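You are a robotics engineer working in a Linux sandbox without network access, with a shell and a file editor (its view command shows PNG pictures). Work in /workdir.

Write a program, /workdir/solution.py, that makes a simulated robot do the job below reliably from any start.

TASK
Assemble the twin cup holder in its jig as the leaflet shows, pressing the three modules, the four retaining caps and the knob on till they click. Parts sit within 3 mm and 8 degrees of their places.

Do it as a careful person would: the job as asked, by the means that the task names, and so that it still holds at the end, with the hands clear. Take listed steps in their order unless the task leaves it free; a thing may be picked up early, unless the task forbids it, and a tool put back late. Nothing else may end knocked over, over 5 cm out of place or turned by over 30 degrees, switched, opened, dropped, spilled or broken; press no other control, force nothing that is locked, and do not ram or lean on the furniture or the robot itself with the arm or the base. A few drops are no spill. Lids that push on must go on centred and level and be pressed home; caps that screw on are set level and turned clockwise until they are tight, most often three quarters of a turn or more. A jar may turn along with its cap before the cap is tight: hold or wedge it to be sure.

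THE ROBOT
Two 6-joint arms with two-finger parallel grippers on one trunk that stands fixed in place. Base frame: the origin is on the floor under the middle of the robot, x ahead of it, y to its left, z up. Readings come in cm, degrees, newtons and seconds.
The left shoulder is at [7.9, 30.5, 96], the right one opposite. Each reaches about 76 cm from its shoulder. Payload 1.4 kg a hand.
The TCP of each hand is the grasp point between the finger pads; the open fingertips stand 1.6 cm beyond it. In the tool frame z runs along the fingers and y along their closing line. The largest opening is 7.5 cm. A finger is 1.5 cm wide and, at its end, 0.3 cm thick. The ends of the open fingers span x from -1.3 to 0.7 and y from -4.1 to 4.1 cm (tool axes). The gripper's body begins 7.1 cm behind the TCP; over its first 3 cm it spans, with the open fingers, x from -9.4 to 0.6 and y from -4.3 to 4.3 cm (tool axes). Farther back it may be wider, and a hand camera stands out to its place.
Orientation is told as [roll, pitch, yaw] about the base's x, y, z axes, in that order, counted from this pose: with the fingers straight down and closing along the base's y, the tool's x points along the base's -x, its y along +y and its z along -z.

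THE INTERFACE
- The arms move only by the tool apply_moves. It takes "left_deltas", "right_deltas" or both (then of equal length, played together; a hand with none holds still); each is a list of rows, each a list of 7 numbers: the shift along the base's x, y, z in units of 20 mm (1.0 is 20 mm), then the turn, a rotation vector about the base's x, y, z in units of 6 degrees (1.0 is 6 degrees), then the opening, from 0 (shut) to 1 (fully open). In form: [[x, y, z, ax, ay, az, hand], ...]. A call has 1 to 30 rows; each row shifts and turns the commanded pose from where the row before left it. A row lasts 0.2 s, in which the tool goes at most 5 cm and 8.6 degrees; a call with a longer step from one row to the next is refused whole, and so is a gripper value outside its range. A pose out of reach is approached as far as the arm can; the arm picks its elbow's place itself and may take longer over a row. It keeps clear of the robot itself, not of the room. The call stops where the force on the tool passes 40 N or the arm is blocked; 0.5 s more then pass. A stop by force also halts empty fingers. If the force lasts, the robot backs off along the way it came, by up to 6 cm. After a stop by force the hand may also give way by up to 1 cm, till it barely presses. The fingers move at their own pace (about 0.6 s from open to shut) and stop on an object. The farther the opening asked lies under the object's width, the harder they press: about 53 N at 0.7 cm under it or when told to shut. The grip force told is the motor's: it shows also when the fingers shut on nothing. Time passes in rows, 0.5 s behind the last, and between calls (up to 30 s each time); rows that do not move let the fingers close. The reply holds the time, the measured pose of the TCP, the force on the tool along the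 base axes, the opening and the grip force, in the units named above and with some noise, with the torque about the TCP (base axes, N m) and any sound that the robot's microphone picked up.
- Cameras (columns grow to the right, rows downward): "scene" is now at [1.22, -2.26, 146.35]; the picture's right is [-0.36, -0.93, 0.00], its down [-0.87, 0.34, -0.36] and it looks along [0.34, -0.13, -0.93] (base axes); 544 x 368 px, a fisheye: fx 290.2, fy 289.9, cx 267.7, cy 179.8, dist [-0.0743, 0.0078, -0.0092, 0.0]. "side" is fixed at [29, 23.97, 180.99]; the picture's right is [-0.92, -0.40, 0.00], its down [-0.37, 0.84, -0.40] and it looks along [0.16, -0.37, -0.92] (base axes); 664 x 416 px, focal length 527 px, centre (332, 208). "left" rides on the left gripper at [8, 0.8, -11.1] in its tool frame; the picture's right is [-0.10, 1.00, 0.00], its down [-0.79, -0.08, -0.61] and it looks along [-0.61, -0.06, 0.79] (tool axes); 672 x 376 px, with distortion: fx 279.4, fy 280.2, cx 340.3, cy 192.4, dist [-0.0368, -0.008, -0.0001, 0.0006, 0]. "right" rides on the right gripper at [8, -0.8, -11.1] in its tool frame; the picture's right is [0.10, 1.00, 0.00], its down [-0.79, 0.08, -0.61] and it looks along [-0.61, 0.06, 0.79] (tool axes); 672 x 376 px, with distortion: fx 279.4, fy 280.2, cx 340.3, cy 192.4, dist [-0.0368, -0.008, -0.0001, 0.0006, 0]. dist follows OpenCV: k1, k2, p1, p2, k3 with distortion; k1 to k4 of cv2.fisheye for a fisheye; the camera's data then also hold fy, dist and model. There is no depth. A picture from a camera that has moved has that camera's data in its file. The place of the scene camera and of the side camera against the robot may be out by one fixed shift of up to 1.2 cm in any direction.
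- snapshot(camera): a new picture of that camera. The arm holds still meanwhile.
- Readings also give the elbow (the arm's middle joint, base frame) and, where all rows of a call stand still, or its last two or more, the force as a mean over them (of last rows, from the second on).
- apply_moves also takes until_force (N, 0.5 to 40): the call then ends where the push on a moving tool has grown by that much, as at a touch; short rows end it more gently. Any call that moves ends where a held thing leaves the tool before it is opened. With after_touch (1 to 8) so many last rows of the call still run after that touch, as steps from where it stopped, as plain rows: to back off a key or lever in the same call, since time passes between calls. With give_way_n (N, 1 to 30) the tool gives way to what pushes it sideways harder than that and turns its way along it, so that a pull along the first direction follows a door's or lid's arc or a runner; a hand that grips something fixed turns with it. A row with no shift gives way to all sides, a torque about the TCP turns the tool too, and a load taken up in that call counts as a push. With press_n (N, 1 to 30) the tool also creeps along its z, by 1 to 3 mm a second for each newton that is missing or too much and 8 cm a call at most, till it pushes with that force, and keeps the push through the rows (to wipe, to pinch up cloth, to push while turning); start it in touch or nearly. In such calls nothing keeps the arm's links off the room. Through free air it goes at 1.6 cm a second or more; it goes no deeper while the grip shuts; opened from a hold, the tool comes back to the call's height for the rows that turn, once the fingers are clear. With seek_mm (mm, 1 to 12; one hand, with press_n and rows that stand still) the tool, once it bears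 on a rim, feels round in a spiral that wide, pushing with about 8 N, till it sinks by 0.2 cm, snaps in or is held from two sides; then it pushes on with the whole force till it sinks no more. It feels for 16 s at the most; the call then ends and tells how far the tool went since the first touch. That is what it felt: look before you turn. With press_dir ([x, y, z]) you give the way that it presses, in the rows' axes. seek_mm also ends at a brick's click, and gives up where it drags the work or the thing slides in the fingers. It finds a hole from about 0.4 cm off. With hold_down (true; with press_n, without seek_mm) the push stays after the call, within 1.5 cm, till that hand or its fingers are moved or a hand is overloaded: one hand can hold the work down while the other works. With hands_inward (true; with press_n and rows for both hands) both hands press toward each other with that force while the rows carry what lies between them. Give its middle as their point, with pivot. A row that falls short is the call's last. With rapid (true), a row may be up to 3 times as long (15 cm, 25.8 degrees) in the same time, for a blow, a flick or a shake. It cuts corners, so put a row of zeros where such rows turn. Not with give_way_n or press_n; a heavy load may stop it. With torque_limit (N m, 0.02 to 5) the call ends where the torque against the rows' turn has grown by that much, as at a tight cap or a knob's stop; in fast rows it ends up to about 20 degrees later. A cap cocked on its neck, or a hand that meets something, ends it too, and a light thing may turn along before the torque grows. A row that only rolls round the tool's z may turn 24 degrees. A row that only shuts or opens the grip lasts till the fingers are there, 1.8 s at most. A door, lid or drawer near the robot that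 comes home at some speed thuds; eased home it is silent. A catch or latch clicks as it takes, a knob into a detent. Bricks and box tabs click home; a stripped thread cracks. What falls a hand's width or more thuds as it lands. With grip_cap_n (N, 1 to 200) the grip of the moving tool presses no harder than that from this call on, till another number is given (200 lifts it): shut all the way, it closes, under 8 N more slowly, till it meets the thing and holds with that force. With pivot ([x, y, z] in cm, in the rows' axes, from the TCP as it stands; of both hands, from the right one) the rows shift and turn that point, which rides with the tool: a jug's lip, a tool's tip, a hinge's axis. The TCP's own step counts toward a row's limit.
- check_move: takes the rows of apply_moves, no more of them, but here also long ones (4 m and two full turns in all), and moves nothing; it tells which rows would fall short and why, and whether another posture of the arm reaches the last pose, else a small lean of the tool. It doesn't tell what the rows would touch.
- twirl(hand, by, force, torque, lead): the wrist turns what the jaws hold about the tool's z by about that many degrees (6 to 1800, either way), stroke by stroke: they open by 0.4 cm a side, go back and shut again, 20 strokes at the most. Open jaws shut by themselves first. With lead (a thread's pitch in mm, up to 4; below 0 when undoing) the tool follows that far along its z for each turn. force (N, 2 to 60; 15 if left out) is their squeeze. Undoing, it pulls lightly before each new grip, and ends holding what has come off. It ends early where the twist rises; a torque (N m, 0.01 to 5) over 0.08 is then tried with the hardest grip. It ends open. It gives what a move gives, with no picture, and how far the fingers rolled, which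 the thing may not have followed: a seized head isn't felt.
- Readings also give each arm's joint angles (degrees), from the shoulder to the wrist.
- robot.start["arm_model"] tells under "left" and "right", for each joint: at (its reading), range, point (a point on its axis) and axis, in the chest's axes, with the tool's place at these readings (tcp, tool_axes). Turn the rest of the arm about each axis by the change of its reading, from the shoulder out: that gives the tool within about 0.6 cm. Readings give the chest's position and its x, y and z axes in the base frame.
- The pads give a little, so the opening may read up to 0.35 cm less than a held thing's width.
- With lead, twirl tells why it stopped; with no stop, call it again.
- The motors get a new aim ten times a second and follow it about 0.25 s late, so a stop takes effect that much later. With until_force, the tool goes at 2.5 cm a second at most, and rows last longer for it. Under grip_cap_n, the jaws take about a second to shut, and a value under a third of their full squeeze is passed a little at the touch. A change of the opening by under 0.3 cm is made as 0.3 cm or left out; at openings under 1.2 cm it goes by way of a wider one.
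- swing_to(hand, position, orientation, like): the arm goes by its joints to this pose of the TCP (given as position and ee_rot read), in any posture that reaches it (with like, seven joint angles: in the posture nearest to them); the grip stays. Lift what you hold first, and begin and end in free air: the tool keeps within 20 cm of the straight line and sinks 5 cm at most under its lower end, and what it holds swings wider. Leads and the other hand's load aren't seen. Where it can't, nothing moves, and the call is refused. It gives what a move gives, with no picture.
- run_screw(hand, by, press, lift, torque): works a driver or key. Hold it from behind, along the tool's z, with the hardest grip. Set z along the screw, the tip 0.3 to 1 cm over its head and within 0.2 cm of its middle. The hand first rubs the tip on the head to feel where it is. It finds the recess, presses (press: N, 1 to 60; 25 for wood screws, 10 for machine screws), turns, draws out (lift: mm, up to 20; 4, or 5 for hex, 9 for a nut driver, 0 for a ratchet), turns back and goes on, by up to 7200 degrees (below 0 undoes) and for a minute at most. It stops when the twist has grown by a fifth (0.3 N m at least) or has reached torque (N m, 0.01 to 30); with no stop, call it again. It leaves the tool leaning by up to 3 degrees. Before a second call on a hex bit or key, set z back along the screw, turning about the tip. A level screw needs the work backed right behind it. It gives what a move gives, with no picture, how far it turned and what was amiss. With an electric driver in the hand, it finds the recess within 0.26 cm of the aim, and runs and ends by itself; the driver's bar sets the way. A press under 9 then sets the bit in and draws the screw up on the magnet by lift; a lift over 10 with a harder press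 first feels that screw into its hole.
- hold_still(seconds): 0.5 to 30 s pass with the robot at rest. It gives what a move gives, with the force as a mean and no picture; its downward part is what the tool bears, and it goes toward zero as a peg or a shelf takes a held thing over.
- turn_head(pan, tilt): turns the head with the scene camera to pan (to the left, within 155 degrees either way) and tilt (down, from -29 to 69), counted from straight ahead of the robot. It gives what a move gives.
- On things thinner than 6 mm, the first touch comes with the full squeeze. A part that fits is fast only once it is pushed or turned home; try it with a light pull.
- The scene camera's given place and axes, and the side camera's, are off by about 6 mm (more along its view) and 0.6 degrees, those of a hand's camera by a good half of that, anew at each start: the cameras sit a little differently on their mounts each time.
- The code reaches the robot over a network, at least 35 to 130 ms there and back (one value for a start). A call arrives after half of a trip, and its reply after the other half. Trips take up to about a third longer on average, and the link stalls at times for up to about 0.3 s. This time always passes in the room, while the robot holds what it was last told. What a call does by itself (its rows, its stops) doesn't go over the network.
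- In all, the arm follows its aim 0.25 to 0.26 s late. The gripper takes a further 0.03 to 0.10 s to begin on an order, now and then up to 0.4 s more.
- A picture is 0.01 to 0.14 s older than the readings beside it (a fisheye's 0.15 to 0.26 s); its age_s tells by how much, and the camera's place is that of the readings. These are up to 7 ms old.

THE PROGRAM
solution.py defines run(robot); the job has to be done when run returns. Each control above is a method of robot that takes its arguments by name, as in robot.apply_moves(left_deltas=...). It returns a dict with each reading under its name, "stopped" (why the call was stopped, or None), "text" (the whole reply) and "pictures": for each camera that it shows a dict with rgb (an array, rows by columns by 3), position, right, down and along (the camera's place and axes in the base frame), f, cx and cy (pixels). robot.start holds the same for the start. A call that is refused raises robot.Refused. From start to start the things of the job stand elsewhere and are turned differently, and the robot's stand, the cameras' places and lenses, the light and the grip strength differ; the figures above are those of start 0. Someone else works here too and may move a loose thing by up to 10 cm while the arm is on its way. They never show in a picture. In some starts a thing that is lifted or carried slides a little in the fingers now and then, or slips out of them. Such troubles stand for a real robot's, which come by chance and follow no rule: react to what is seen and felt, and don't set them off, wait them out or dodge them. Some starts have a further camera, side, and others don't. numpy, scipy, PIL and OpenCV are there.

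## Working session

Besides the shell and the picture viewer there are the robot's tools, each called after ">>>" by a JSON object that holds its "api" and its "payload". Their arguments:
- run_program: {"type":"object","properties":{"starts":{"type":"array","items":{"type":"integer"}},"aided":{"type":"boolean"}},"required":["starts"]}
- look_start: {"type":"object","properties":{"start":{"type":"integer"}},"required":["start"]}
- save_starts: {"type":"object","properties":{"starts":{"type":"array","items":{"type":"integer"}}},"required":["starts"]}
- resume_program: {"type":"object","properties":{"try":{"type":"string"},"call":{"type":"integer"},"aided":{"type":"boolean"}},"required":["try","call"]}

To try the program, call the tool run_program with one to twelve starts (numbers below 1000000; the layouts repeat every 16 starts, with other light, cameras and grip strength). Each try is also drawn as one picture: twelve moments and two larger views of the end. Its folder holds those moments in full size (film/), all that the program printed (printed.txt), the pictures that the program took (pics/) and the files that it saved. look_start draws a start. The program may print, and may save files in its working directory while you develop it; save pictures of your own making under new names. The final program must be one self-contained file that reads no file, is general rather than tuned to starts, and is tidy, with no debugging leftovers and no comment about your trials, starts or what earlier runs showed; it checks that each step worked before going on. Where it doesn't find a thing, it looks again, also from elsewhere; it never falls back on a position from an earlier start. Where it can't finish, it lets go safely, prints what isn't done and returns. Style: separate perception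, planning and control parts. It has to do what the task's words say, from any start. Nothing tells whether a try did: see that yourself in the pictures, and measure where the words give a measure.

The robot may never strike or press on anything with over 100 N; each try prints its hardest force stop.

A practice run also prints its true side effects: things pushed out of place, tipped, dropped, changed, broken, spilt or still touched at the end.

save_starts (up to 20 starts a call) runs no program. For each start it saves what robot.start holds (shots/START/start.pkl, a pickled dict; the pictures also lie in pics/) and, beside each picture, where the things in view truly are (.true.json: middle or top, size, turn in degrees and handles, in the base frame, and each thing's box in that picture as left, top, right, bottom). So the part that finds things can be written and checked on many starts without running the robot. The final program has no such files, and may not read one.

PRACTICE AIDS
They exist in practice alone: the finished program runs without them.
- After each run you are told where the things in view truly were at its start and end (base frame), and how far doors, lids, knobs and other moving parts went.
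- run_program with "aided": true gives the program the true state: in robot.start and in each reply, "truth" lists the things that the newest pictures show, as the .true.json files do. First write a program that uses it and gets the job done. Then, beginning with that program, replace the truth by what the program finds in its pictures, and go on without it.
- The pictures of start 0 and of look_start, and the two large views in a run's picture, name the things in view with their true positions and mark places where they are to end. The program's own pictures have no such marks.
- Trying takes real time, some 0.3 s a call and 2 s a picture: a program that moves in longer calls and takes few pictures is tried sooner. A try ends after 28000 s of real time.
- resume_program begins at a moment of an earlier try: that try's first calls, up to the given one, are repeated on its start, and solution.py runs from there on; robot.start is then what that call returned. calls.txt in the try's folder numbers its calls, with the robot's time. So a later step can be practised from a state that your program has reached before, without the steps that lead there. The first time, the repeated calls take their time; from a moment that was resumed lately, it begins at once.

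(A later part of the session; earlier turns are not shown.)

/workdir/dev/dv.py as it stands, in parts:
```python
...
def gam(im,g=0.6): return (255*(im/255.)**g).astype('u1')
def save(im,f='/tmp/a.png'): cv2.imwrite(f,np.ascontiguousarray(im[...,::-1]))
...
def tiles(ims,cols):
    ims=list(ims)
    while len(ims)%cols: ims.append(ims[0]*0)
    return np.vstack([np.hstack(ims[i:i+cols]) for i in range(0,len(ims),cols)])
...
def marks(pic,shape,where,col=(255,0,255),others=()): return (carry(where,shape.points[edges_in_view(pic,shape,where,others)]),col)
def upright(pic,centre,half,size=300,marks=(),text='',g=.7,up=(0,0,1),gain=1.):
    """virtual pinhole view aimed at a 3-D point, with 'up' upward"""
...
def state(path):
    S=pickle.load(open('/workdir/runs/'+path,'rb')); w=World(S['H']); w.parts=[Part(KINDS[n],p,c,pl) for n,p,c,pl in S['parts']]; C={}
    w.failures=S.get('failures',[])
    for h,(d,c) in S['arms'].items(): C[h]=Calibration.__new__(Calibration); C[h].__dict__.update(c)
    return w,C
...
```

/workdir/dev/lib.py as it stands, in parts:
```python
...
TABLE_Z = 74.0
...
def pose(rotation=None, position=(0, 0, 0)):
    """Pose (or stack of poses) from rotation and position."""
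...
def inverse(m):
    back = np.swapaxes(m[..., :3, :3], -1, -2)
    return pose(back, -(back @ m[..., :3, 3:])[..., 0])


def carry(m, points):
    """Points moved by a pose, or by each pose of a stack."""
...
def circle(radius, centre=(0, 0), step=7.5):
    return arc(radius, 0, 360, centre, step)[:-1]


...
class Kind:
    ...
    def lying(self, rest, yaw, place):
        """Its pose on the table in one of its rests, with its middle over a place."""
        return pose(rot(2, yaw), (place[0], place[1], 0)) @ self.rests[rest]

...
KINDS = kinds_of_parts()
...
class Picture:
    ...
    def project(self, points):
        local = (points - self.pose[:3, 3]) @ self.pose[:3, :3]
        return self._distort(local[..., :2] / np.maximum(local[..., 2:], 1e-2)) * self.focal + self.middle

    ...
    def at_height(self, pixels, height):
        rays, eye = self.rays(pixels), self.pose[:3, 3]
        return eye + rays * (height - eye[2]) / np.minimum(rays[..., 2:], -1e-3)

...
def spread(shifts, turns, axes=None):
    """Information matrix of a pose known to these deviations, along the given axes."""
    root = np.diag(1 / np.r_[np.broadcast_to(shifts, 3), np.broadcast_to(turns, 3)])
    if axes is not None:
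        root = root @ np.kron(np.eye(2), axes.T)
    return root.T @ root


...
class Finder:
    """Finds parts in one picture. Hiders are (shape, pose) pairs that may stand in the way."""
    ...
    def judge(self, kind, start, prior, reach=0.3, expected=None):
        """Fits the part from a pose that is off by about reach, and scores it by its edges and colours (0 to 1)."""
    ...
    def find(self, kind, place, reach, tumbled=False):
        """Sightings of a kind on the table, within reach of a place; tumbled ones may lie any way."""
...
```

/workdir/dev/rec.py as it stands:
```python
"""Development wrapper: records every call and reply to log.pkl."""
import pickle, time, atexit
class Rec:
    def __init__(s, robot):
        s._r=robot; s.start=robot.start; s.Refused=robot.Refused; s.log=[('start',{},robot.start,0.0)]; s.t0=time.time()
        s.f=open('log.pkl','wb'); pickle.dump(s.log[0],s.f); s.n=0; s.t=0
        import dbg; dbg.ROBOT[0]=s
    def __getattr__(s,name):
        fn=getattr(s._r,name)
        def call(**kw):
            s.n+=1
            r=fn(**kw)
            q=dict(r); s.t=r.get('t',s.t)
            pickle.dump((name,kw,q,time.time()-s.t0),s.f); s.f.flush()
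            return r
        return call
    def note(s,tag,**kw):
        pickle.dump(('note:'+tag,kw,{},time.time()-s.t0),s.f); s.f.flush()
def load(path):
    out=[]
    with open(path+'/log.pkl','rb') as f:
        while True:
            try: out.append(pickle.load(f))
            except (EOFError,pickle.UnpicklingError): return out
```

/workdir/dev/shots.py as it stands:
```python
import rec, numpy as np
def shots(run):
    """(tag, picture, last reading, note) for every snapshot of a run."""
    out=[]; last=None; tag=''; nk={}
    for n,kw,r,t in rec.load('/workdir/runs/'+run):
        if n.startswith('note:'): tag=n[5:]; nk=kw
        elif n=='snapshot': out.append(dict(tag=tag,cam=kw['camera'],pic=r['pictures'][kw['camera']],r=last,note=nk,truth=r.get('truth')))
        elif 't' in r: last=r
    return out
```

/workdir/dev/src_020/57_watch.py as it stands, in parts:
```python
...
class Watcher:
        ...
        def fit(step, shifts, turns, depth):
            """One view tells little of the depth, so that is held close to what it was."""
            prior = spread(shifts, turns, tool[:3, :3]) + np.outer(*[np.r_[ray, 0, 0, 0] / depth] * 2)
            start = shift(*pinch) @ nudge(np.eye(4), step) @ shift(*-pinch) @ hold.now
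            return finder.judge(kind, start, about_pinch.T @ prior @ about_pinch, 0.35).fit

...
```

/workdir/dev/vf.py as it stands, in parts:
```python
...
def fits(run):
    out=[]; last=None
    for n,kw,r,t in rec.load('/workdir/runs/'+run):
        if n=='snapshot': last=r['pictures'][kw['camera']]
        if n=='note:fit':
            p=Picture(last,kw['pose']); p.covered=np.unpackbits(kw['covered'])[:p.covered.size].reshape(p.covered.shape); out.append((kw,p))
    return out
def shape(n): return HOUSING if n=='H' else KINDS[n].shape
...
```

```bash
cd /workdir/dev; grep -v -e trim -e anchor ../runs/023_start47/out.txt | cut -c1-150 | head -130
```

```text
0 STOCK []
0 plan cap right  lean 45 45 cost 43.66 place None .00 pad [-.00 .00 .40]
1333   locate cap #0  .73 1.00 .18 [-.25 -.15 -.06 -.11 -.05 -.00]
1337  at [.11 -.08 -.05 .02 .08 -.08]
1338  grip 1.47 1.60
1340   held #1 .75 44 [.01 .01 .00 -.00 .01 .00]
1347  set [.06 .18 .16 .28 -.41 .14]
1350 plan cap left  lean 25 50 cost 27.32 place None .00 pad [.00 .00 .75]
1362   locate cap #2  .60 1.00 .18 [.06 -.23 .18 -.04 .42 -.00]
1367  at [.06 -.37 -.46 -1.42 .54 .09]
1368  grip 1.47 1.60
1370   slipped .49 .50
1370   held #3 .49 53 [.12 -.04 .07 .01 -.01 .00]
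1380  set [-.08 -.07 -.02 -.28 -.09 -.28]
1384 plan cap left  lean 25 50 cost 17.10 place None .00 pad [.00 .00 .75]
1391   locate cap #5 A .58 1.00 .18 [.04 .13 -.90 63.36 -64.15 .16]
1391 plan cap right  lean 30 30 cost 7.15 place 0 .00 pad [.00 .00 .75]
1398   locate cap #7 A .45 1.00 .18 [.32 .23 -.20 .19 -.15 .00]
1401 RELOOK
1401   locate cap #9 A .71 .14 .18 [-.43 -.45 .75 -63.62 63.25 .00]
1401 plan cap left  lean 25 50 cost 17.14 place None .00 pad [.00 .00 .75]
1409   locate cap #11 A .48 .06 .18 [1.05 .36 -.91 63.87 -63.50 .17]
1411 RELOOK
1411   locate cap #13 A .44 1.00 .18 [1.06 .21 -1.04 63.83 -63.46 .07]
1411 SETBACK Setback('a cap is not where it should be')
1415   cand cap .44 .01 [-11.37 -6.31 -5.24] False
1415   cand cap .38 .01 [-21.27 -10.52 -5.24] False
1419   cand cap .44 .04 [-21.40 -10.33 -5.51] False
1419   cand cap .40 .01 [-11.37 -6.31 -5.24] False
1419   cand cap .39 .10 [-20.28 -11.30 -5.26] False
1426   cand cap .61 .33 [-21.61 -10.96 -5.25] False
1426   cand cap .48 .07 [-11.74 -6.52 -5.23] False
1426   cand cap .41 .12 [-12.43 -5.11 -5.41] False
1426 plan cap left  lean 25 50 cost 21.16 place None .00 pad [.00 -.00 .75]
1436   locate cap #16 A .41 .02 .30 [.80 -.20 -.75 53.35 -72.48 .07]
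1438 RELOOK
1438   locate cap #18 A .47 .05 .30 [.79 -.31 -.94 53.47 -72.65 .31]
1438 SETBACK Setback('a cap is not where it should be')
1442   cand cap .43 .03 [-21.33 -10.83 -5.45] False
1442   cand cap .42 .00 [-11.26 -6.40 -5.22] False
1446   cand cap .45 .03 [-21.33 -10.83 -5.45] False
1446   cand cap .40 .00 [-11.26 -6.40 -5.22] False
1453   cand cap .51 .03 [-12.06 -6.60 -5.22] False
1453   cand cap .50 .17 [-21.51 -10.96 -5.29] False
1453   cand cap .32 .04 [-12.02 -3.87 -5.26] False
1494   cand cap .64 .21 [-11.57 5.75 -5.19] False
1494   cand cap .54 .22 [12.93 26.27 -5.45] False
1494   cand cap .54 .13 [12.16 -6.41 -5.24] False
1494   cand cap .53 .06 [-7.25 1.56 -5.24] False
1494   cand cap .51 .03 [7.39 .07 -5.39] False
1494   cand cap .50 .17 [-21.51 -10.96 -5.29] False
1494   cand cap .50 .14 [-11.88 -6.14 -5.24] False
1494   cand cap .46 .06 [27.98 3.87 -5.02] True
1494   cand cap .45 .10 [-25.03 28.97 -5.31] False
1494   cand cap .44 .05 [17.28 26.37 -5.14] False
1494   cand cap .42 .10 [11.77 28.35 -5.54] False
1494   cand cap .42 .13 [.95 25.79 -5.21] False
1494   cand cap .40 .08 [32.93 -18.31 -5.23] False
1494   cand cap .39 .06 [4.37 -6.34 -5.22] False
1494   cand cap .36 .04 [-12.02 -3.87 -5.26] False
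1494   cand cap .36 .04 [1.50 -6.37 -5.26] False
1494   cand cap .35 .07 [-2.92 -6.31 -5.24] False
1494   cand cap .34 .01 [-12.40 3.30 -5.47] False
1494   cand cap .33 .01 [-12.24 -.85 -5.40] False
1494   cand cap .30 .02 [-37.90 15.20 -5.11] False
1494   cand cap .30 .01 [-15.31 23.41 -5.24] False
1494   cand cap .29 .02 [-6.70 -6.70 -5.33] False
1494   cand cap .28 .01 [-4.60 1.90 -5.43] True
1494   cand cap .26 .04 [-12.15 1.44 -5.22] False
1494   cand cap .19 .05 [12.50 12.16 -5.24] False
1494 plan cap right  lean 90 30 cost 1005.26 place 0 .00 pad [.00 .00 .75]
1529   locate cap #32 A .44 .03 .21 [-.10 -.74 -.04 -.01 -.03 -19.50]
1529 SETBACK Setback('a cap is not where it should be')
1534   cand cap .42 .02 [-11.67 5.66 -5.25] False
1534   cand cap .39 .14 [-11.91 1.71 -5.21] False
1538   cand cap .42 .02 [-11.67 5.66 -5.25] False
1538   cand cap .39 .14 [-11.91 1.71 -5.21] False
1538   cand cap .24 .11 [-5.48 14.70 -5.26] False
1548   cand cap .49 .02 [-11.67 5.66 -5.25] False
1548   cand cap .36 .14 [-11.91 1.71 -5.21] False
1548   cand cap .34 .00 [-12.42 -6.07 -5.22] False
1548   cand cap .21 .11 [-5.48 14.70 -5.26] False
1569   cand cap .95 1.00 [9.90 -4.39 2.35] True
1569   cand cap .95 1.00 [10.04 4.44 2.21] True
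1569   cand cap .74 1.00 [-10.10 -4.12 2.32] True
1569   cand cap .45 1.00 [6.94 -2.64 2.20] False
1569   cand cap .42 1.00 [7.25 .12 -4.14] False
1569   cand cap .41 1.00 [4.28 .08 -4.19] False
1569   cand cap .41 1.00 [4.59 -3.27 1.79] False
1569   cand cap .39 1.00 [-.46 -4.79 2.84] False
1569   cand cap .38 1.00 [1.25 -4.15 3.42] False
1569   cand cap .38 1.00 [-8.76 4.54 2.31] False
1569   cand cap .38 1.00 [-6.86 .70 -4.55] False
1569   cand cap .38 1.00 [-4.37 .78 -4.18] False
1569   cand cap .36 1.00 [1.18 3.85 3.24] False
1569   cand cap .33 1.00 [-8.01 2.84 2.95] False
1569   cand cap .29 1.00 [4.26 2.12 -3.56] False
1569   cand cap .28 1.00 [-10.35 4.53 2.24] False
1569   cand cap .27 1.00 [2.58 .51 -4.20] True
1569   cand cap .26 1.00 [8.93 -.93 2.89] False
1639   cand cap .54 .24 [12.72 25.52 -5.36] False
1639   cand cap .52 .04 [-6.77 1.51 -5.21] False
1639   cand cap .52 .00 [12.33 -6.48 -5.22] False
1639   cand cap .51 .05 [28.33 3.82 -5.13] True
1639   cand cap .50 .26 [-11.60 5.76 -5.15] False
1639   cand cap .48 .00 [7.20 .94 -5.18] False
1639   cand cap .48 .01 [16.52 25.24 -5.09] False
1639   cand cap .47 .07 [.92 25.80 -5.19] False
1639   cand cap .46 .16 [-11.87 -6.13 -5.24] False
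1639   cand cap .40 .04 [1.37 -6.47 -5.23] False
1639   cand cap .38 .11 [32.93 -18.34 -5.23] False
1639   cand cap .37 .15 [-21.12 -10.25 -5.39] False
1639   cand cap .36 .14 [-11.91 1.71 -5.21] False
1639   cand cap .35 .06 [-11.94 -3.32 -5.26] False
1639   cand cap .35 .02 [-4.41 1.68 -5.22] False
1639   cand cap .34 .06 [7.57 -6.21 -5.21] False
1639   cand cap .32 .05 [-7.68 -6.45 -5.22] False
1639   cand cap .28 .17 [-11.54 -.88 -5.41] False
1639   cand cap .20 .11 [-5.48 14.70 -5.26] False
1639   cand cap .19 .01 [12.33 12.29 -5.25] False
1681   cand cap .94 1.00 [10.03 4.44 2.21] True
1681   cand cap .87 1.00 [9.90 -4.39 2.36] True
1681   cand cap .83 1.00 [-10.09 -4.06 2.19] True
1681   cand cap .58 1.00 [-6.88 .14 -4.09] False
1681   cand cap .46 1.00 [5.14 -3.42 2.67] False
1681   cand cap .45 1.00 [-4.15 -.06 -4.18] False
1681   cand cap .45 1.00 [7.04 -2.80 1.83] False
1681   cand cap .45 1.00 [4.39 -.30 -3.67] False
1681   cand cap .43 1.00 [-3.02 2.16 2.51] False
1681   cand cap .42 1.00 [-5.15 -3.17 2.16] False
```

```bash
cd /workdir/dev; python vf.py 023_start47:0,2,5,7,9,11,13,16 2.2 0 260; cp /tmp/a.png /tmp/b.png; python vf.py 023_start47:0,2,5,7,9,11,13,16 2.2 1 260; python -c "
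import cv2,numpy as np; cv2.imwrite('/tmp/a.png',np.vstack([cv2.imread('/tmp/b.png'),cv2.imread('/tmp/a.png')]))"
```

```text
(no output)
```

View /tmp/a.png

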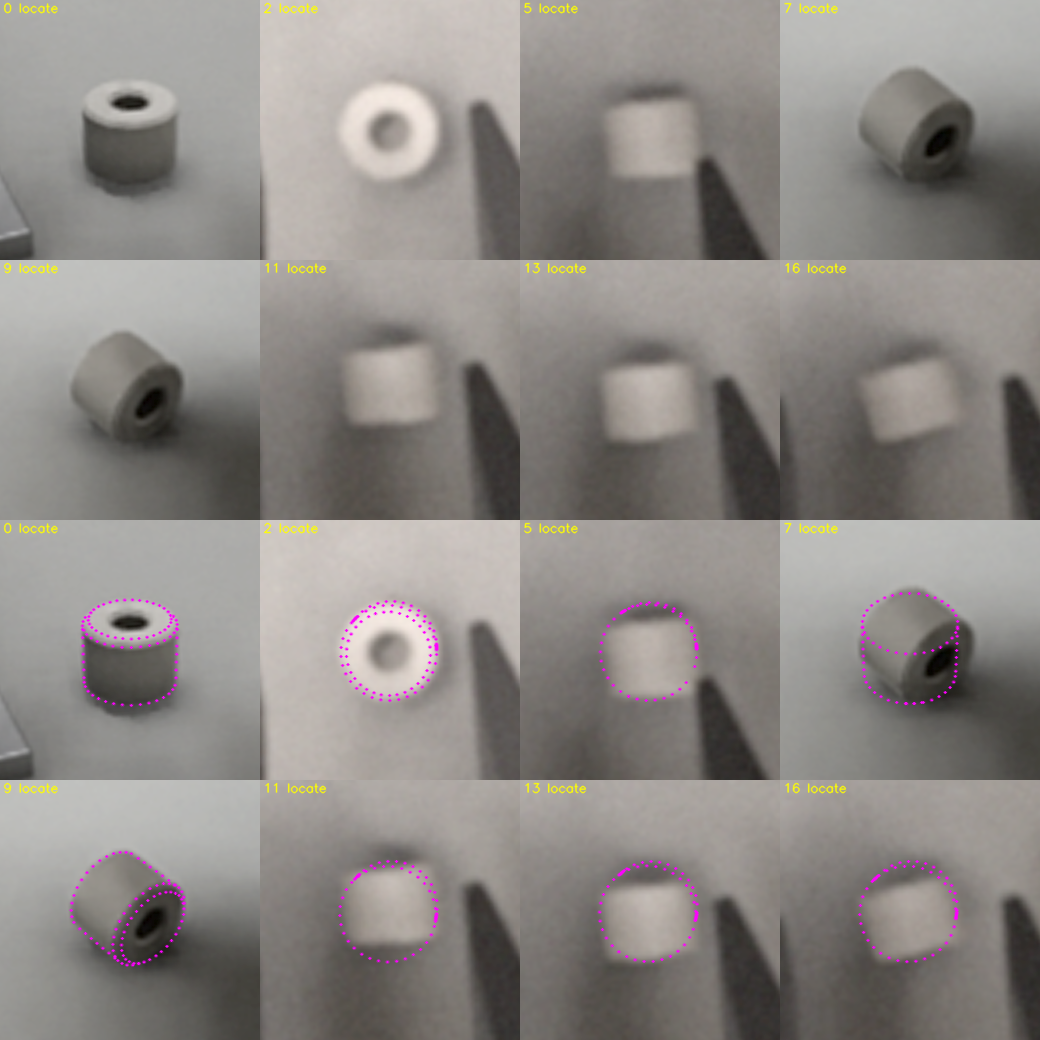

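```bash
cd /workdir/dev; cat src/20_shapes.py src/40_edges.py
```

```text
# ======================================================================================
# Models: shapes
# ======================================================================================

def rectangle(x0, x1, y0, y1):
    return np.array([(x0, y0), (x1, y0), (x1, y1), (x0, y1)], float)


def arc(radius, start, end, centre=(0, 0), step=7.5):
    angles = np.linspace(start, end, int(np.ceil(abs(end - start) / step)) + 1) * DEG
    return np.c_[np.cos(angles), np.sin(angles)] * radius + centre


def circle(radius, centre=(0, 0), step=7.5):
    return arc(radius, 0, 360, centre, step)[:-1]


def rounded(half_x, half_y, radius):
    corners = [(1, 1), (-1, 1), (-1, -1), (1, -1)]
    return np.vstack([arc(radius, 90 * k, 90 * k + 90, (u * (half_x - radius), v * (half_y - radius)), 15)
                      for k, (u, v) in enumerate(corners)])


class Prism:
    """An outline with holes (all counter-clockwise), drawn out along z from low to high.

    Its lower rim may be bevelled. The frame places it in the shape that it belongs to.
    """

    def __init__(self, outline, low, high, colour, holes=(), frame=None, bevel=0.0, spacing=0.2):
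        self.loops = [np.asarray(outline, float)] + [np.asarray(h, float)[::-1] for h in holes]
        self.low, self.high, self.colour, self.bevel, self.spacing = low, high, colour, bevel, spacing
        self.frame = np.eye(4) if frame is None else frame
        self.corner = self.loops[0].min(0) - 1.0
        size = self.loops[0].max(0) + 1.0 - self.corner
        self.cell = max(size.max() / 900, 0.015)
        solid = np.zeros((size[::-1] / self.cell).astype(int) + 1, np.uint8)
        cv2.fillPoly(solid, [np.int32((loop - self.corner) / self.cell * 16) for loop in self.loops], 1, shift=4)
        outside, inside = (cv2.distanceTransform(m, cv2.DIST_L2, 5) for m in (1 - solid, solid))
        self.field = (outside - inside + solid) * self.cell

    def _flat_distance(self, places):
        cells = (places - self.corner) / self.cell
        inner = np.clip(cells, 0, np.array(self.field.shape[::-1]) - 1)
        index = (inner + 0.5).astype(int)
        return self.field[index[..., 1], index[..., 0]] + norm(cells - inner, axis=-1) * self.cell

    def distance(self, points):
        """Signed distance of points (in the shape's frame) from the prism."""
        local = (points - self.frame[:3, 3]) @ self.frame[:3, :3]
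        flat, below = self._flat_distance(local[..., :2]), self.low - local[..., 2]
        found = np.maximum(flat, np.maximum(below, local[..., 2] - self.high))
        return np.maximum(found, (flat + below + self.bevel) * 0.707) if self.bevel else found

    def _rim(self):
        """Points along the outline and the holes, with the direction and the outward normal there."""
        for loop in self.loops:
            sides = np.roll(loop, -1, 0) - loop
            ends = np.cumsum(norm(sides, axis=1))
            places = np.arange(self.spacing / 2, ends[-1], self.spacing)
            for place, k in zip(places, np.searchsorted(ends, places)):
                along = unit(np.r_[sides[k], 0])
                yield np.r_[loop[k] + sides[k], 0] - along * (ends[k] - place), along, np.cross(along, Z_AXIS)

    def _heights(self):
        low = self.low + self.bevel
        count = max(1, round((self.high - low) / self.spacing))
        return low + (np.arange(count) + 0.5) / count * (self.high - low)

    def _placed(self, rows, vectors):
        rows = np.array(rows, float)
        rows[:, :3 * vectors] = (rows[:, :3 * vectors].reshape(-1, 3) @ self.frame[:3, :3].T).reshape(len(rows), -1)
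        rows[:, :3] += self.frame[:3, 3]
        return rows

    def edges(self):
        """Rows of point, tangent, the normals of the two faces that meet there, and 1 if the edge is round."""
        rows = []
        for point, along, out in self._rim():
            under = unit(out - Z_AXIS) if self.bevel else -Z_AXIS
            rows.append(np.r_[point + self.high * Z_AXIS, along, out, Z_AXIS, 0])
            rows.append(np.r_[point + (self.low + self.bevel) * Z_AXIS, along, out, under, 0])
            if self.bevel:
                rows.append(np.r_[point + self.low * Z_AXIS - self.bevel * out, along, under, -Z_AXIS, 0])
        for loop in self.loops:
            outs = np.cross(unit(np.c_[np.roll(loop, -1, 0) - loop, np.zeros(len(loop))]), Z_AXIS)
            for k, point in enumerate(loop):
                smooth = outs[k] @ outs[k - 1] > 0.8
                rows += [np.r_[point, z, Z_AXIS, outs[k], outs[k - 1], smooth] for z in self._heights()]
        return self._placed(rows, 4)

    def skin(self):
        """Rows of point and normal, spread over the faces."""
        rows = [np.r_[point + z * Z_AXIS, out] for point, _, out in self._rim() for z in self._heights()]
        low, high = self.loops[0].min(0), self.loops[0].max(0)
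        lines = [np.linspace(a, b, 2 * max(1, round((b - a) / self.spacing)) + 1)[1::2] for a, b in zip(low, high)]
        grid = np.stack(np.meshgrid(*lines), -1).reshape(-1, 2)
        rows += [[*place, z, 0, 0, up] for place in grid[self._flat_distance(grid) < -0.05]
                 for z, up in ((self.high, 1), (self.low, -1))]
        return self._placed(rows, 2)

    def vertices(self):
        return carry(self.frame, np.vstack([np.c_[self.loops[0], np.full(len(self.loops[0]), z)]
                                            for z in (self.low, self.high)]))


class Shape:
    """A rigid body made of prisms, with the edges and the coloured skin that a camera can see of it."""

    def __init__(self, *prisms):
        self.prisms = prisms
        self.vertices = np.vstack([p.vertices() for p in prisms])
        self.centre = (self.vertices.min(0) + self.vertices.max(0)) / 2
        self.radius = norm(self.vertices - self.centre, axis=1).max()
        skins = [p.skin() for p in prisms]
        rows, colours = np.vstack(skins), np.repeat([p.colour for p in prisms], [len(s) for s in skins])
        outer = self.distance(rows[:, :3] + 0.04 * rows[:, 3:]) > 0.02
        self.skin, self.skin_normals, self.colours = rows[outer, :3], rows[outer, 3:], colours[outer]
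        self._sample()

    def _sample(self):
        rows = np.vstack([p.edges() for p in self.prisms])
        # Edges that lie within the body or in a flat part of its skin don't show.
        first, second = rows[:, 6:9], rows[:, 9:12]
        probes = [rows[:, :3] + 0.06 * unit(v) for v in (first + second, first - second, second - first)]
        buried = np.array([self.distance(p) < 0 for p in probes])
        sharp = (first * second).sum(1) < 0.5
        rows = rows[~buried[0] & ((buried[1] == buried[2]) | ~sharp)]
        self.points, self.tangents = rows[:, :3], rows[:, 3:6]
        self.normals, self.round = rows[:, 6:12].reshape(-1, 2, 3), rows[:, 12] > 0

    def distance(self, points):
        return np.min([p.distance(points) for p in self.prisms], axis=0)

    def edges_at(self, where, index):
        """Some of its edge points and their tangents, with the body at a pose."""
        return carry(where, self.points[index]), self.tangents[index] @ where[:3, :3].T

    def hides(self, points, eye):
        """Which of the points the body hides from the eye (all in the shape's frame)."""
        rays = unit(eye - points)
        middle = ((self.centre - points) * rays).sum(1)
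        chord = self.radius ** 2 - (norm(self.centre - points, axis=1) ** 2 - middle ** 2)
        near = np.flatnonzero((chord > 0) & (middle > -self.radius))
        hidden = np.zeros(len(points), bool)
        travelled = np.maximum(middle[near] - np.sqrt(chord[near]), 0.08)
        end = middle[near] + np.sqrt(chord[near])
        for _ in range(40):
            if not len(near):
                break
            free = self.distance(points[near] + rays[near] * travelled[:, None])
            hidden[near] = free < -0.02
            travelled = travelled + np.maximum(free, 0.06)
            going = ~hidden[near] & (travelled < end)
            near, travelled, end = near[going], travelled[going], end[going]
        return hidden

    def seen_edges(self, eye):
        """Indices of the edge points that show from the eye."""
        facing = (self.normals * unit(eye - self.points)[:, None]).sum(2) > 0
        index = np.flatnonzero(np.where(self.round, facing[:, 0] != facing[:, 1], facing.any(1)))
        return index[~self.hides(self.points[index], eye)]


class Stencil(Shape):
    """A body that is matched in pictures by the upper rims of its first prism alone."""

    def _sample(self):
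        rows = self.prisms[0].edges()
        rows = rows[rows[:, 11] > 0.9]
        self.points, self.tangents = rows[:, :3], rows[:, 3:6]

    def seen_edges(self, eye):
        return np.arange(len(self.points))


# ======================================================================================
# Perception: pictures and edge fitting
# ======================================================================================

class Picture:
    """One camera picture with its lens model and the camera's pose in the base frame."""

    def __init__(self, data, where=None):
        self.rgb = np.ascontiguousarray(data["rgb"])
        self.size = np.array(self.rgb.shape[1::-1])
        self.focal = np.array([data["f"], data.get("fy", data["f"])])
        self.middle = np.array([data["cx"], data["cy"]])
        self.lens, self.dist = data.get("model"), data.get("dist")
        told = pose(np.array([data["right"], data["down"], data["along"]]).T, data["position"])
        self.pose = told if where is None else where
        self.tone = self.rgb.astype(np.float32)
        self.covered = np.zeros(self.rgb.shape[:2], np.uint8)

    def _distort(self, flat):
        x, y = flat[..., 0], flat[..., 1]
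        r2 = x * x + y * y
        if self.lens == "fisheye":
            r = np.sqrt(r2) + 1e-9
            t = np.arctan(r)
            return flat * (t * (1 + sum(k * t ** (2 * i + 2) for i, k in enumerate(self.dist))) / r)[..., None]
        if self.lens == "radial":
            k1, k2, p1, p2, k3 = self.dist
            q = np.minimum(r2, 3.5)
            scale = 1 + q * (k1 + q * (k2 + q * k3))
            return np.stack([x * scale + 2 * p1 * x * y + p2 * (r2 + 2 * x * x),
                             y * scale + p1 * (r2 + 2 * y * y) + 2 * p2 * x * y], -1)
        return flat

    def project(self, points):
        local = (points - self.pose[:3, 3]) @ self.pose[:3, :3]
        return self._distort(local[..., :2] / np.maximum(local[..., 2:], 1e-2)) * self.focal + self.middle

    def rays(self, pixels):
        """Directions in the base frame along which the pixels look."""
        wanted = (np.asarray(pixels, float) - self.middle) / self.focal
        flat = wanted.copy()
        for _ in range(30):
            flat += wanted - self._distort(flat)
        return unit(np.concatenate([flat, np.ones_like(flat[..., :1])], -1) @ self.pose[:3, :3].T)

    def at_height(self, pixels, height):
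        rays, eye = self.rays(pixels), self.pose[:3, 3]
        return eye + rays * (height - eye[2]) / np.minimum(rays[..., 2:], -1e-3)

    def shows(self, pixels, border=3):
        """Which pixels lie in the picture and off the robot's own hand."""
        inside = ((pixels > border) & (pixels < self.size - 1 - border)).all(-1)
        index = np.clip(pixels + 0.5, 0, self.size - 1).astype(int)
        return inside & (self.covered[index[..., 1], index[..., 0]] == 0)

    def sample(self, image, pixels, method=cv2.INTER_LINEAR):
        grid = pixels.astype(np.float32).reshape(len(pixels), -1, 2)
        values = cv2.remap(image, grid[..., 0], grid[..., 1], method, borderMode=cv2.BORDER_REPLICATE)
        return values.reshape(pixels.shape[:-1] + image.shape[2:])

    def normals(self, points, tangents):
        """Pixels of edge points, and the unit normals of the edges in the picture."""
        pixels = self.project(points)
        along = unit(self.project(points + 0.01 * tangents) - pixels)
        return pixels, along[..., ::-1] * (1, -1)

    def slopes(self, points, normals):
        """Pixels that each point moves along its normal for each cm along the base axes."""
        pixels = self.project(points)
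        return np.stack([((self.project(points + 0.01 * axis) - pixels) * normals).sum(1) / 0.01
                         for axis in np.eye(3)], 1)

    def cover_hand(self, tool, opening):
        """Marks the pixels that the camera's own gripper hides."""
        body = np.array(list(itertools.product((0.8, -9.0), (-4.5, 4.5), (-6.7, -10.0))))
        for corners in (*on_both_fingers(FINGER_POINT, opening), *on_both_fingers(FINGER_ROOT, opening), body):
            outline = cv2.convexHull(np.int32(np.clip(self.project(carry(tool, corners)), -2000, 2000)))
            cv2.fillConvexPoly(self.covered, outline, 1)
        self.covered = cv2.dilate(self.covered, np.ones((5, 5), np.uint8))

    def shadow_of(self, bodies):
        """The pixels that the (shape, pose) pairs fill, holes and all, as far as they stand on or over the table."""
        filled = np.zeros_like(self.covered)
        for shape, where in bodies:
            for prism in shape.prisms:
                corners = carry(where, prism.vertices())
                ahead = corners[(corners - self.pose[:3, 3]) @ self.pose[:3, 2] > 1]
                if len(ahead) and corners[:, 2].max() > TABLE_Z + 0.1:
                    cv2.fillConvexPoly(filled, cv2.convexHull(np.int32(np.clip(self.project(ahead), -2000, 2000))), 1)
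        return filled > 0

    def edge_strength(self, pixels, normals, reach):
        """Offsets along the normals, how fast tone and colour change there, and the brightness there."""
        offsets = np.arange(-reach - 1, reach + 1.01, 0.5)
        line = pixels[:, None] + offsets[:, None] * normals[:, None]
        along = (normals[:, ::-1] * (1, -1))[:, None]
        profile = sum(self.sample(self.tone, line + k * along, cv2.INTER_CUBIC) for k in (-1, 0, 1)) / 3
        slope = (profile[:, 4:] - profile[:, :-4]) / 2
        grey = slope.mean(2)
        change = np.sqrt(grey ** 2 + 2 * ((slope - grey[..., None]) ** 2).mean(2))
        return offsets[2:-2], change, profile[:, 2:-2].mean(2) + 70

    def find_edges(self, pixels, normals, reach):
        """For each point the offset of the likeliest edge along its normal, and that edge's strength.

        An edge counts by how much it stands out of the shading beside it, so that soft shadows count little.
        """
        offsets, change, level = self.edge_strength(pixels, normals, reach + 2)
        shading = cv2.erode(change, np.ones((1, 11), np.uint8))
        offsets, change, level, shading = offsets[4:-4], change[:, 4:-4], level[:, 4:-4], shading[:, 4:-4]
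        peaks = np.zeros_like(change)
        inner = change[:, 1:-1]
        peaks[:, 1:-1] = ((change - shading) / level)[:, 1:-1] * ((inner > change[:, :-2]) & (inner >= change[:, 2:]))
        best = (np.sqrt(peaks) * np.exp(-(offsets / reach) ** 2)).argmax(1).clip(1, len(offsets) - 2)
        row = np.arange(len(pixels))
        before, peak, after = (change[row, best + k] for k in (-1, 0, 1))
        fine = 0.25 * (before - after) / np.minimum(before - 2 * peak + after, -1e-9)
        return offsets[best] + np.clip(fine, -0.5, 0.5), peaks[row, best]


@dataclass
class Fit:
    pose: np.ndarray
    support: float = 0.0        # share of the edges in view that the picture bears out
    count: int = 0              # edge points in view
    information: np.ndarray = None

    def merit(self, count):
        """Its support, marked down if far fewer edges than that count are in view."""
        return self.support * min(1.0, self.count / (0.7 * count + 1))


EDGE_FLOOR = 0.0145


def edges_in_view(picture, shape, where, others=()):
    """Indices of the shape's edge points that neither it nor the other (shape, pose) pairs hide."""
    eye = picture.pose[:3, 3]
    index = shape.seen_edges(carry(inverse(where), eye))
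    index = index[picture.shows(picture.project(carry(where, shape.points[index])))]
    for other, there in others:
        into = inverse(there)
        index = index[~other.hides(carry(into @ where, shape.points[index]), carry(into, eye))]
    return index


def spread(shifts, turns, axes=None):
    """Information matrix of a pose known to these deviations, along the given axes."""
    root = np.diag(1 / np.r_[np.broadcast_to(shifts, 3), np.broadcast_to(turns, 3)])
    if axes is not None:
        root = root @ np.kron(np.eye(2), axes.T)
    return root.T @ root


def robust_step(slopes, offsets, trust, reach, prior, strayed):
    """The step that best explains the offsets that agree with each other, and its information matrix."""
    step = np.zeros(6)
    for width in (1.0, 0.5, 0.3, 0.2, 0.2):
        weights = trust / (1 + ((offsets - slopes @ step) / (width * reach)) ** 2)
        information = slopes.T @ (slopes * weights[:, None])
        step = np.linalg.solve(information + prior, slopes.T @ (weights * offsets) - prior @ strayed)
    return step, information


def fit_edges(picture, shape, start, prior, others=(), reaches=(6, 4, 3, 2, 2), expected=None):
    """Pose at which the shape's edges best match the picture; prior holds it to the expected pose."""
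    expected = start if expected is None else expected
    now, index = start, ()
    for count, reach in enumerate(reaches):
        if count in (0, 2):
            index = edges_in_view(picture, shape, now, others)
        if len(index) < 8:
            return Fit(start)
        points, tangents = shape.edges_at(now, index)
        pixels, normals = picture.normals(points, tangents)
        offsets, strength = picture.find_edges(pixels, normals, reach)
        by_point = picture.slopes(points, normals)
        slopes = np.c_[by_point, np.cross(points - now[:3, 3], by_point) * DEG]
        trust = np.clip(strength / EDGE_FLOOR - 0.6, 0, 2) / 2 / (0.5 + 0.1 * reach) ** 2
        step, information = robust_step(slopes, offsets, trust, reach, prior, gap(now, expected))
        now = nudge(now, step)
    borne_out = (np.abs(offsets - slopes @ step) < 0.7) & (strength > EDGE_FLOOR)
    return Fit(now, borne_out.mean(), len(index), information)
```

```bash
cd /workdir/dev; cat > sidecap.py <<'EOF'
from dv import *
import vf
F=vf.fits('023_start47'); K=KINDS['cap']; ims=[]
for i in (5,7,9,11,13,16,18):
    kw,p=F[i]; w=kw['bodies'][0][1]; f=Finder(p); mid=carry(w,K.shape.centre)
    place=p.at_height(p.project(mid),TABLE_Z+.79)
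    prior=spread((1,1,.25),(.7,.7,12))
    res=[(f.judge(K,K.lying(2,y,place),prior,.4),y) for y in np.arange(0,360,15.)]
    res.sort(key=lambda r:-r[0].score); up=f.judge(K,K.lying(0,0.,place),prior,.4); dn=f.judge(K,K.lying(1,0.,place),prior,.4)
    fnd=f.find(K,place,4.0,True)
    print(i,[(y,round(s.score,2),round(s.fit.support,2),s.fit.count) for s,y in res[:3]],'up',round(up.score,2),round(up.fit.support,2),up.fit.count,'dn',round(dn.score,2),'find',[(round(s.score,2),round(s.fit.pose[2,2],1)) for s in fnd[:2]])
    ims.append(upright(p,place,2.2,260,[marks(p,K.shape,res[0][0].fit.pose)],str(i)))
save(tiles(ims,4))
EOF
python sidecap.py
```

```text
5 [(np.float64(30.0), np.float64(0.46), np.float64(0.58), 73), (np.float64(225.0), np.float64(0.45), np.float64(0.56), 68), (np.float64(210.0), np.float64(0.44), np.float64(0.55), 69)] up 0.58 0.63 57 dn 0.26 find [(np.float64(0.46), np.float64(1.0))]
7 [(np.float64(30.0), np.float64(0.74), np.float64(0.74), 87), (np.float64(45.0), np.float64(0.72), np.float64(0.72), 86), (np.float64(60.0), np.float64(0.71), np.float64(0.71), 86)] up 0.34 0.41 66 dn 0.29 find [(np.float64(0.43), np.float64(1.0))]
9 [(np.float64(30.0), np.float64(0.71), np.float64(0.71), 86), (np.float64(45.0), np.float64(0.71), np.float64(0.71), 86), (np.float64(60.0), np.float64(0.7), np.float64(0.7), 87)] up 0.35 0.42 64 dn 0.27 find [(np.float64(0.71), np.float64(0.0))]
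11 [(np.float64(330.0), np.float64(0.44), np.float64(0.54), 79), (np.float64(210.0), np.float64(0.43), np.float64(0.53), 77), (np.float64(300.0), np.float64(0.42), np.float64(0.52), 79)] up 0.46 0.5 60 dn 0.19 find [(np.float64(0.41), np.float64(1.0))]
13 [(np.float64(315.0), np.float64(0.36), np.float64(0.46), 79), (np.float64(255.0), np.float64(0.36), np.float64(0.45), 77), (np.float64(240.0), np.float64(0.35), np.float64(0.44), 77)] up 0.43 0.47 60 dn 0.23 find [(np.float64(0.43), np.float64(1.0))]
16 [(np.float64(210.0), np.float64(0.39), np.float64(0.49), 77), (np.float64(225.0), np.float64(0.39), np.float64(0.49), 77), (np.float64(195.0), np.float64(0.38), np.float64(0.48), 77)] up 0.34 0.4 60 dn 0.29 find [(np.float64(0.42), np.float64(1.0))]
18 [(np.float64(225.0), np.float64(0.45), np.float64(0.56), 77), (np.float64(210.0), np.float64(0.44), np.float64(0.55), 77), (np.float64(300.0), np.float64(0.38), np.float64(0.48), 79)] up 0.38 0.46 59 dn 0.26 find [(np.float64(0.48), np.float64(1.0))]
```

View /tmp/a.png

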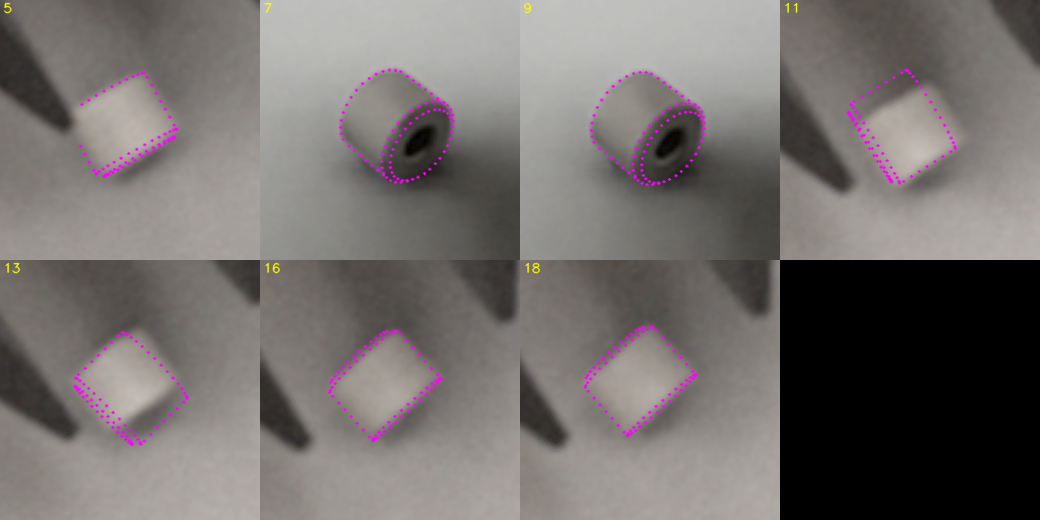

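```bash
cd /workdir/dev; cat src/45_search.py | sed -n 1,75p; grep -c . ../runs/023_start47/out.txt; grep -v -e trim -e anchor -e cand ../runs/023_start47/out.txt | sed -n 30,75p | cut -c1-120
```

```text
# ======================================================================================
# Perception: searching for outlines
# ======================================================================================

def edge_field(grey, valid, full=0.04, sharp=False, blur=1.25):
    """Each pixel's edge as a vector at twice its angle, of length one at full contrast.

    If only sharp edges are wanted, an edge counts by how much it stands out of the shading about it.
    """
    tone = cv2.GaussianBlur(np.log(grey + 25), (0, 0), blur)
    across, down = (cv2.Sobel(tone, -1, *order) * (blur / 8) for order in ((1, 0), (0, 1)))
    size = np.hypot(across, down) + 1e-6
    own = size - sharp * cv2.morphologyEx(size, cv2.MORPH_OPEN, cv2.getStructuringElement(cv2.MORPH_ELLIPSE, (7, 7)))
    scale = valid * own ** 2 / (own ** 2 + full ** 2) / size ** 2
    return (across ** 2 - down ** 2) * scale, 2 * across * down * scale


class PlanView:
    """A picture as seen from straight above on a level plane, and the edges in it."""

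    def __init__(self, picture, low, high, height, cell, **edge_options):
        self.cell = cell
        xs, ys = (np.arange(a, b, cell) for a, b in zip(low, high))
        self.points = np.stack(np.broadcast_arrays(xs[None], ys[:, None], height), -1)
        self.pixels = picture.project(self.points)
        self.valid = picture.shows(self.pixels, 1).astype(np.float32)
        self.field = edge_field(picture.sample(picture.tone, self.pixels).mean(2), self.valid, **edge_options)

    def match(self, points, tangents):
        """How well the edges bear out an outline whose origin lies at each cell, from -1 to 1."""
        half = int(np.abs(points[:, :2]).max() / self.cell) + 2
        cells = np.rint(points[:, :2] / self.cell).astype(int) + half
        angle = 2 * np.arctan2(tangents[:, 0], -tangents[:, 1])
        sums = []
        for image, weights in zip((*self.field, self.valid), (np.cos(angle), np.sin(angle), 1.0)):
            kernel = np.zeros((2 * half + 1,) * 2, np.float32)
            np.add.at(kernel, (cells[:, 1], cells[:, 0]), weights)
            sums.append(cv2.filter2D(image, -1, kernel, borderType=cv2.BORDER_CONSTANT))
        return (sums[0] + sums[1]) / np.maximum(sums[2], 0.6 * len(points))

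    def peaks(self, score, floor, apart, most):
        """The cells of the highest separate peaks."""
        size = 2 * int(apart / self.cell) + 1
        rows, columns = np.nonzero((score == cv2.dilate(score, np.ones((size, size), np.uint8))) & (score > floor))
        order = np.argsort(-score[rows, columns])[:most]
        return list(zip(rows[order], columns[order]))


def search_outline(picture, shape, low, high, levels, yaws, cell, most=3):
    """The likeliest level poses of a shape, by the rims of its top face, with that face at one of the levels."""
    top = shape.prisms[0].high
    rim = (np.abs(shape.points[:, 2] - top) < 1e-3)
    found = []
    for level in levels:
        view = PlanView(picture, low, high, level, cell)
        for yaw in yaws:
            turned = rot(2, yaw)
            score = view.match(shape.points[rim] @ turned.T, shape.tangents[rim] @ turned.T)
            found += [(score[k], pose(turned, view.points[k] - top * Z_AXIS)) for k in view.peaks(score, 0, 3, 1)]
    found.sort(key=lambda item: -item[0])
    return found[:most]


def fit_housing(picture, expected, doubt, hiders=()):
    """The housing's pose in a picture whose camera is known to about doubt (cm, at the housing)."""
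    prior = spread(2 * doubt + 0.2, 3 * doubt + 0.5)
    best = fit_edges(picture, HOUSING, expected, prior, hiders) if doubt < 1 else Fit(expected)
    if best.support < 0.6 + 0.2 * (doubt > 0.6):
        reach = 14 + 2 * doubt
        levels = expected[2, 3] + np.array([0, -0.8, 0.8]) * doubt
        yaws = heading(expected) + np.linspace(-3, 3, 5) * min(doubt, 3)
        for _, start in search_outline(picture, HOUSING, expected[:2, 3] - reach, expected[:2, 3] + reach,
                                       levels, yaws, 0.25):
            fit = fit_edges(picture, HOUSING, start, prior, hiders, (10, 8, 6, 4, 3, 2, 2))
            if norm(gap(fit.pose, expected)[:3]) < 2 + 4 * doubt:
579
1438 SETBACK Setback('a cap is not where it should be')
1494 plan cap right  lean 90 30 cost 1005.26 place 0 .00 pad [.00 .00 .75]
1529   locate cap #32 A .44 .03 .21 [-.10 -.74 -.04 -.01 -.03 -19.50]
1529 SETBACK Setback('a cap is not where it should be')
1755 plan cap right drag lean 30 30 cost 49.23 place None .00 pad [-1.42 .14 .79]
1788   locate cap #68 A .36 1.00 .16 [-.59 .18 -.02 -.00 .01 -1.10]
1790 RELOOK
1790   locate cap #70 A .35 1.00 .16 [-.57 .35 -.02 -.00 .01 -1.30]
1790 SETBACK Setback('a cap is not where it should be')
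1906 plan cap right  lean 90 30 cost 1005.23 place 0 .00 pad [.00 .00 .75]
1942   locate cap #89 A .58 1.00 .19 [-.29 .28 .05 -.03 -.08 -5.40]
1942 SETBACK Setback('a cap lies out of reach')
1942 plan cap right  lean 90 30 cost 1005.22 place 0 .00 pad [.00 .00 .75]
1948   locate cap #91 A .45 1.00 .19 [-.34 -.04 -.03 .08 .16 -11.74]
1948 SETBACK Setback('a cap is not where it should be')
2060 plan cap right  lean 90 30 cost 1006.76 place 0 .00 pad [.00 .00 .75]
2094   locate cap #110 A .60 1.00 .11 [.42 .35 .00 .01 .01 16.20]
2094 SETBACK Setback('a cap lies out of reach')
2094 plan cap right  lean 90 30 cost 1006.71 place 0 .00 pad [.00 .00 .75]
2103   locate cap #112 A .15 1.00 .11 [.07 -.11 .00 .01 .02 -7.01]
2103 SETBACK Setback('a cap is not where it should be')
2228 plan cap right  lean 90 30 cost 1005.22 place 0 .00 pad [.00 .00 .75]
2264   locate cap #131 A .52 .10 .23 [-.30 -.12 -.01 .00 .01 -19.06]
2264 SETBACK Setback('a cap lies out of reach')
2264 plan cap right  lean 90 30 cost 1005.19 place 0 .00 pad [.00 .00 .75]
2271   locate cap #133 A .55 .08 .23 [-.45 -.53 -.02 .02 .04 -55.63]
2271 SETBACK Setback('a cap lies out of reach')
2271 plan cap right  lean 90 30 cost 1005.12 place 0 .00 pad [.00 .00 .75]
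2279   locate cap #135 A .45 .13 .23 [.34 1.22 -.58 89.22 11.97 .34]
2279 SETBACK Setback('a cap is not where it should be')
2399 plan cap right  lean 90 30 cost 1007.82 place 0 .00 pad [.00 .00 .75]
2432   locate cap #153  .65 1.00 .11 [1.41 .89 -.15 .01 -.02 -3.20]
2432 SETBACK Setback('a cap lies out of reach')
2432 CRASH Traceback (most recent call last):
  File "solution.py", line 3106, in run
    else: job.fit_one(KINDS[name]); log('DONE',name)
          ~~~~~~~~~~~^^^^^^^^^^^^^
  File "solution.py", line 3032, in fit_one
    raise Impasse(f"a {kind.name} does not get into the housing ({trouble})")
<run_path>.Impasse: a cap does not get into the housing (a cap lies out of reach)
```

```bash
cd /workdir/dev; python vf.py 023_start47:32,68,89,110,131,133,135,153 4 1 260
```

```text
(no output)
```

View /tmp/a.png

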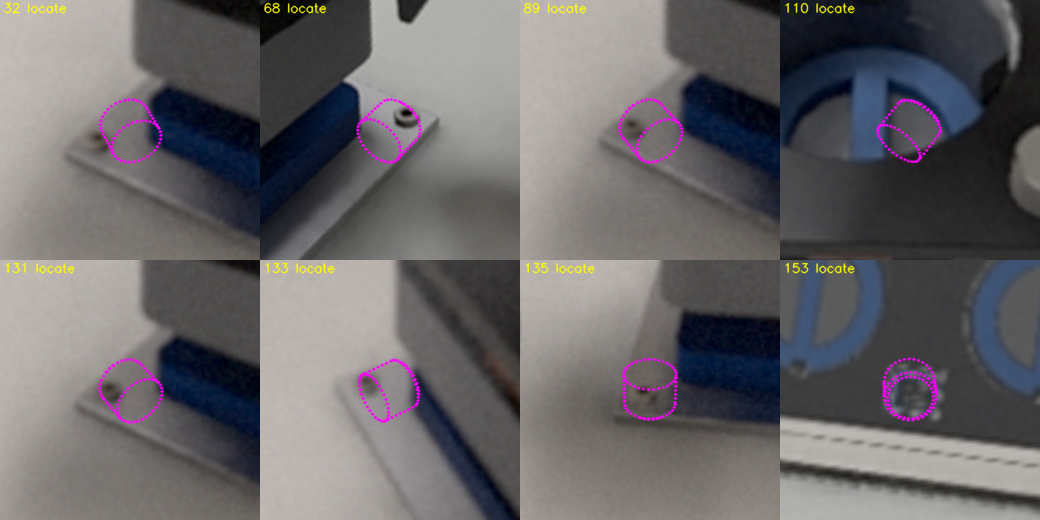

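```bash
cd /workdir/dev; python - <<'EOF'
from dv import *
import vf
F=vf.fits('023_start47'); w,C=state('022_start47/state_826.pkl'); H=w.housing
kw,p=F[153]; print(carry(inverse(H),carry(kw['bodies'][0][1],KINDS['cap'].shape.centre)), carry(inverse(H),p.pose[:3,3]))
im=gam(p.rgb,.7).copy()
for y,c in ((24,(0,255,0)),(26,(255,255,0)),(28.5,(255,0,255))):
    for u in p.project(carry(H,np.c_[np.arange(-24,24,.5),np.full(96,y),np.full(96,-6.)])): cv2.circle(im,tuple(np.int32(np.clip(u,-9999,9999))),1,c,-1)
save(cv2.resize(im,None,fx=1.4,fy=1.4))
EOF
```

```text
[ 4.33 30.07 -5.36] [11.74  2.88  6.86]
```

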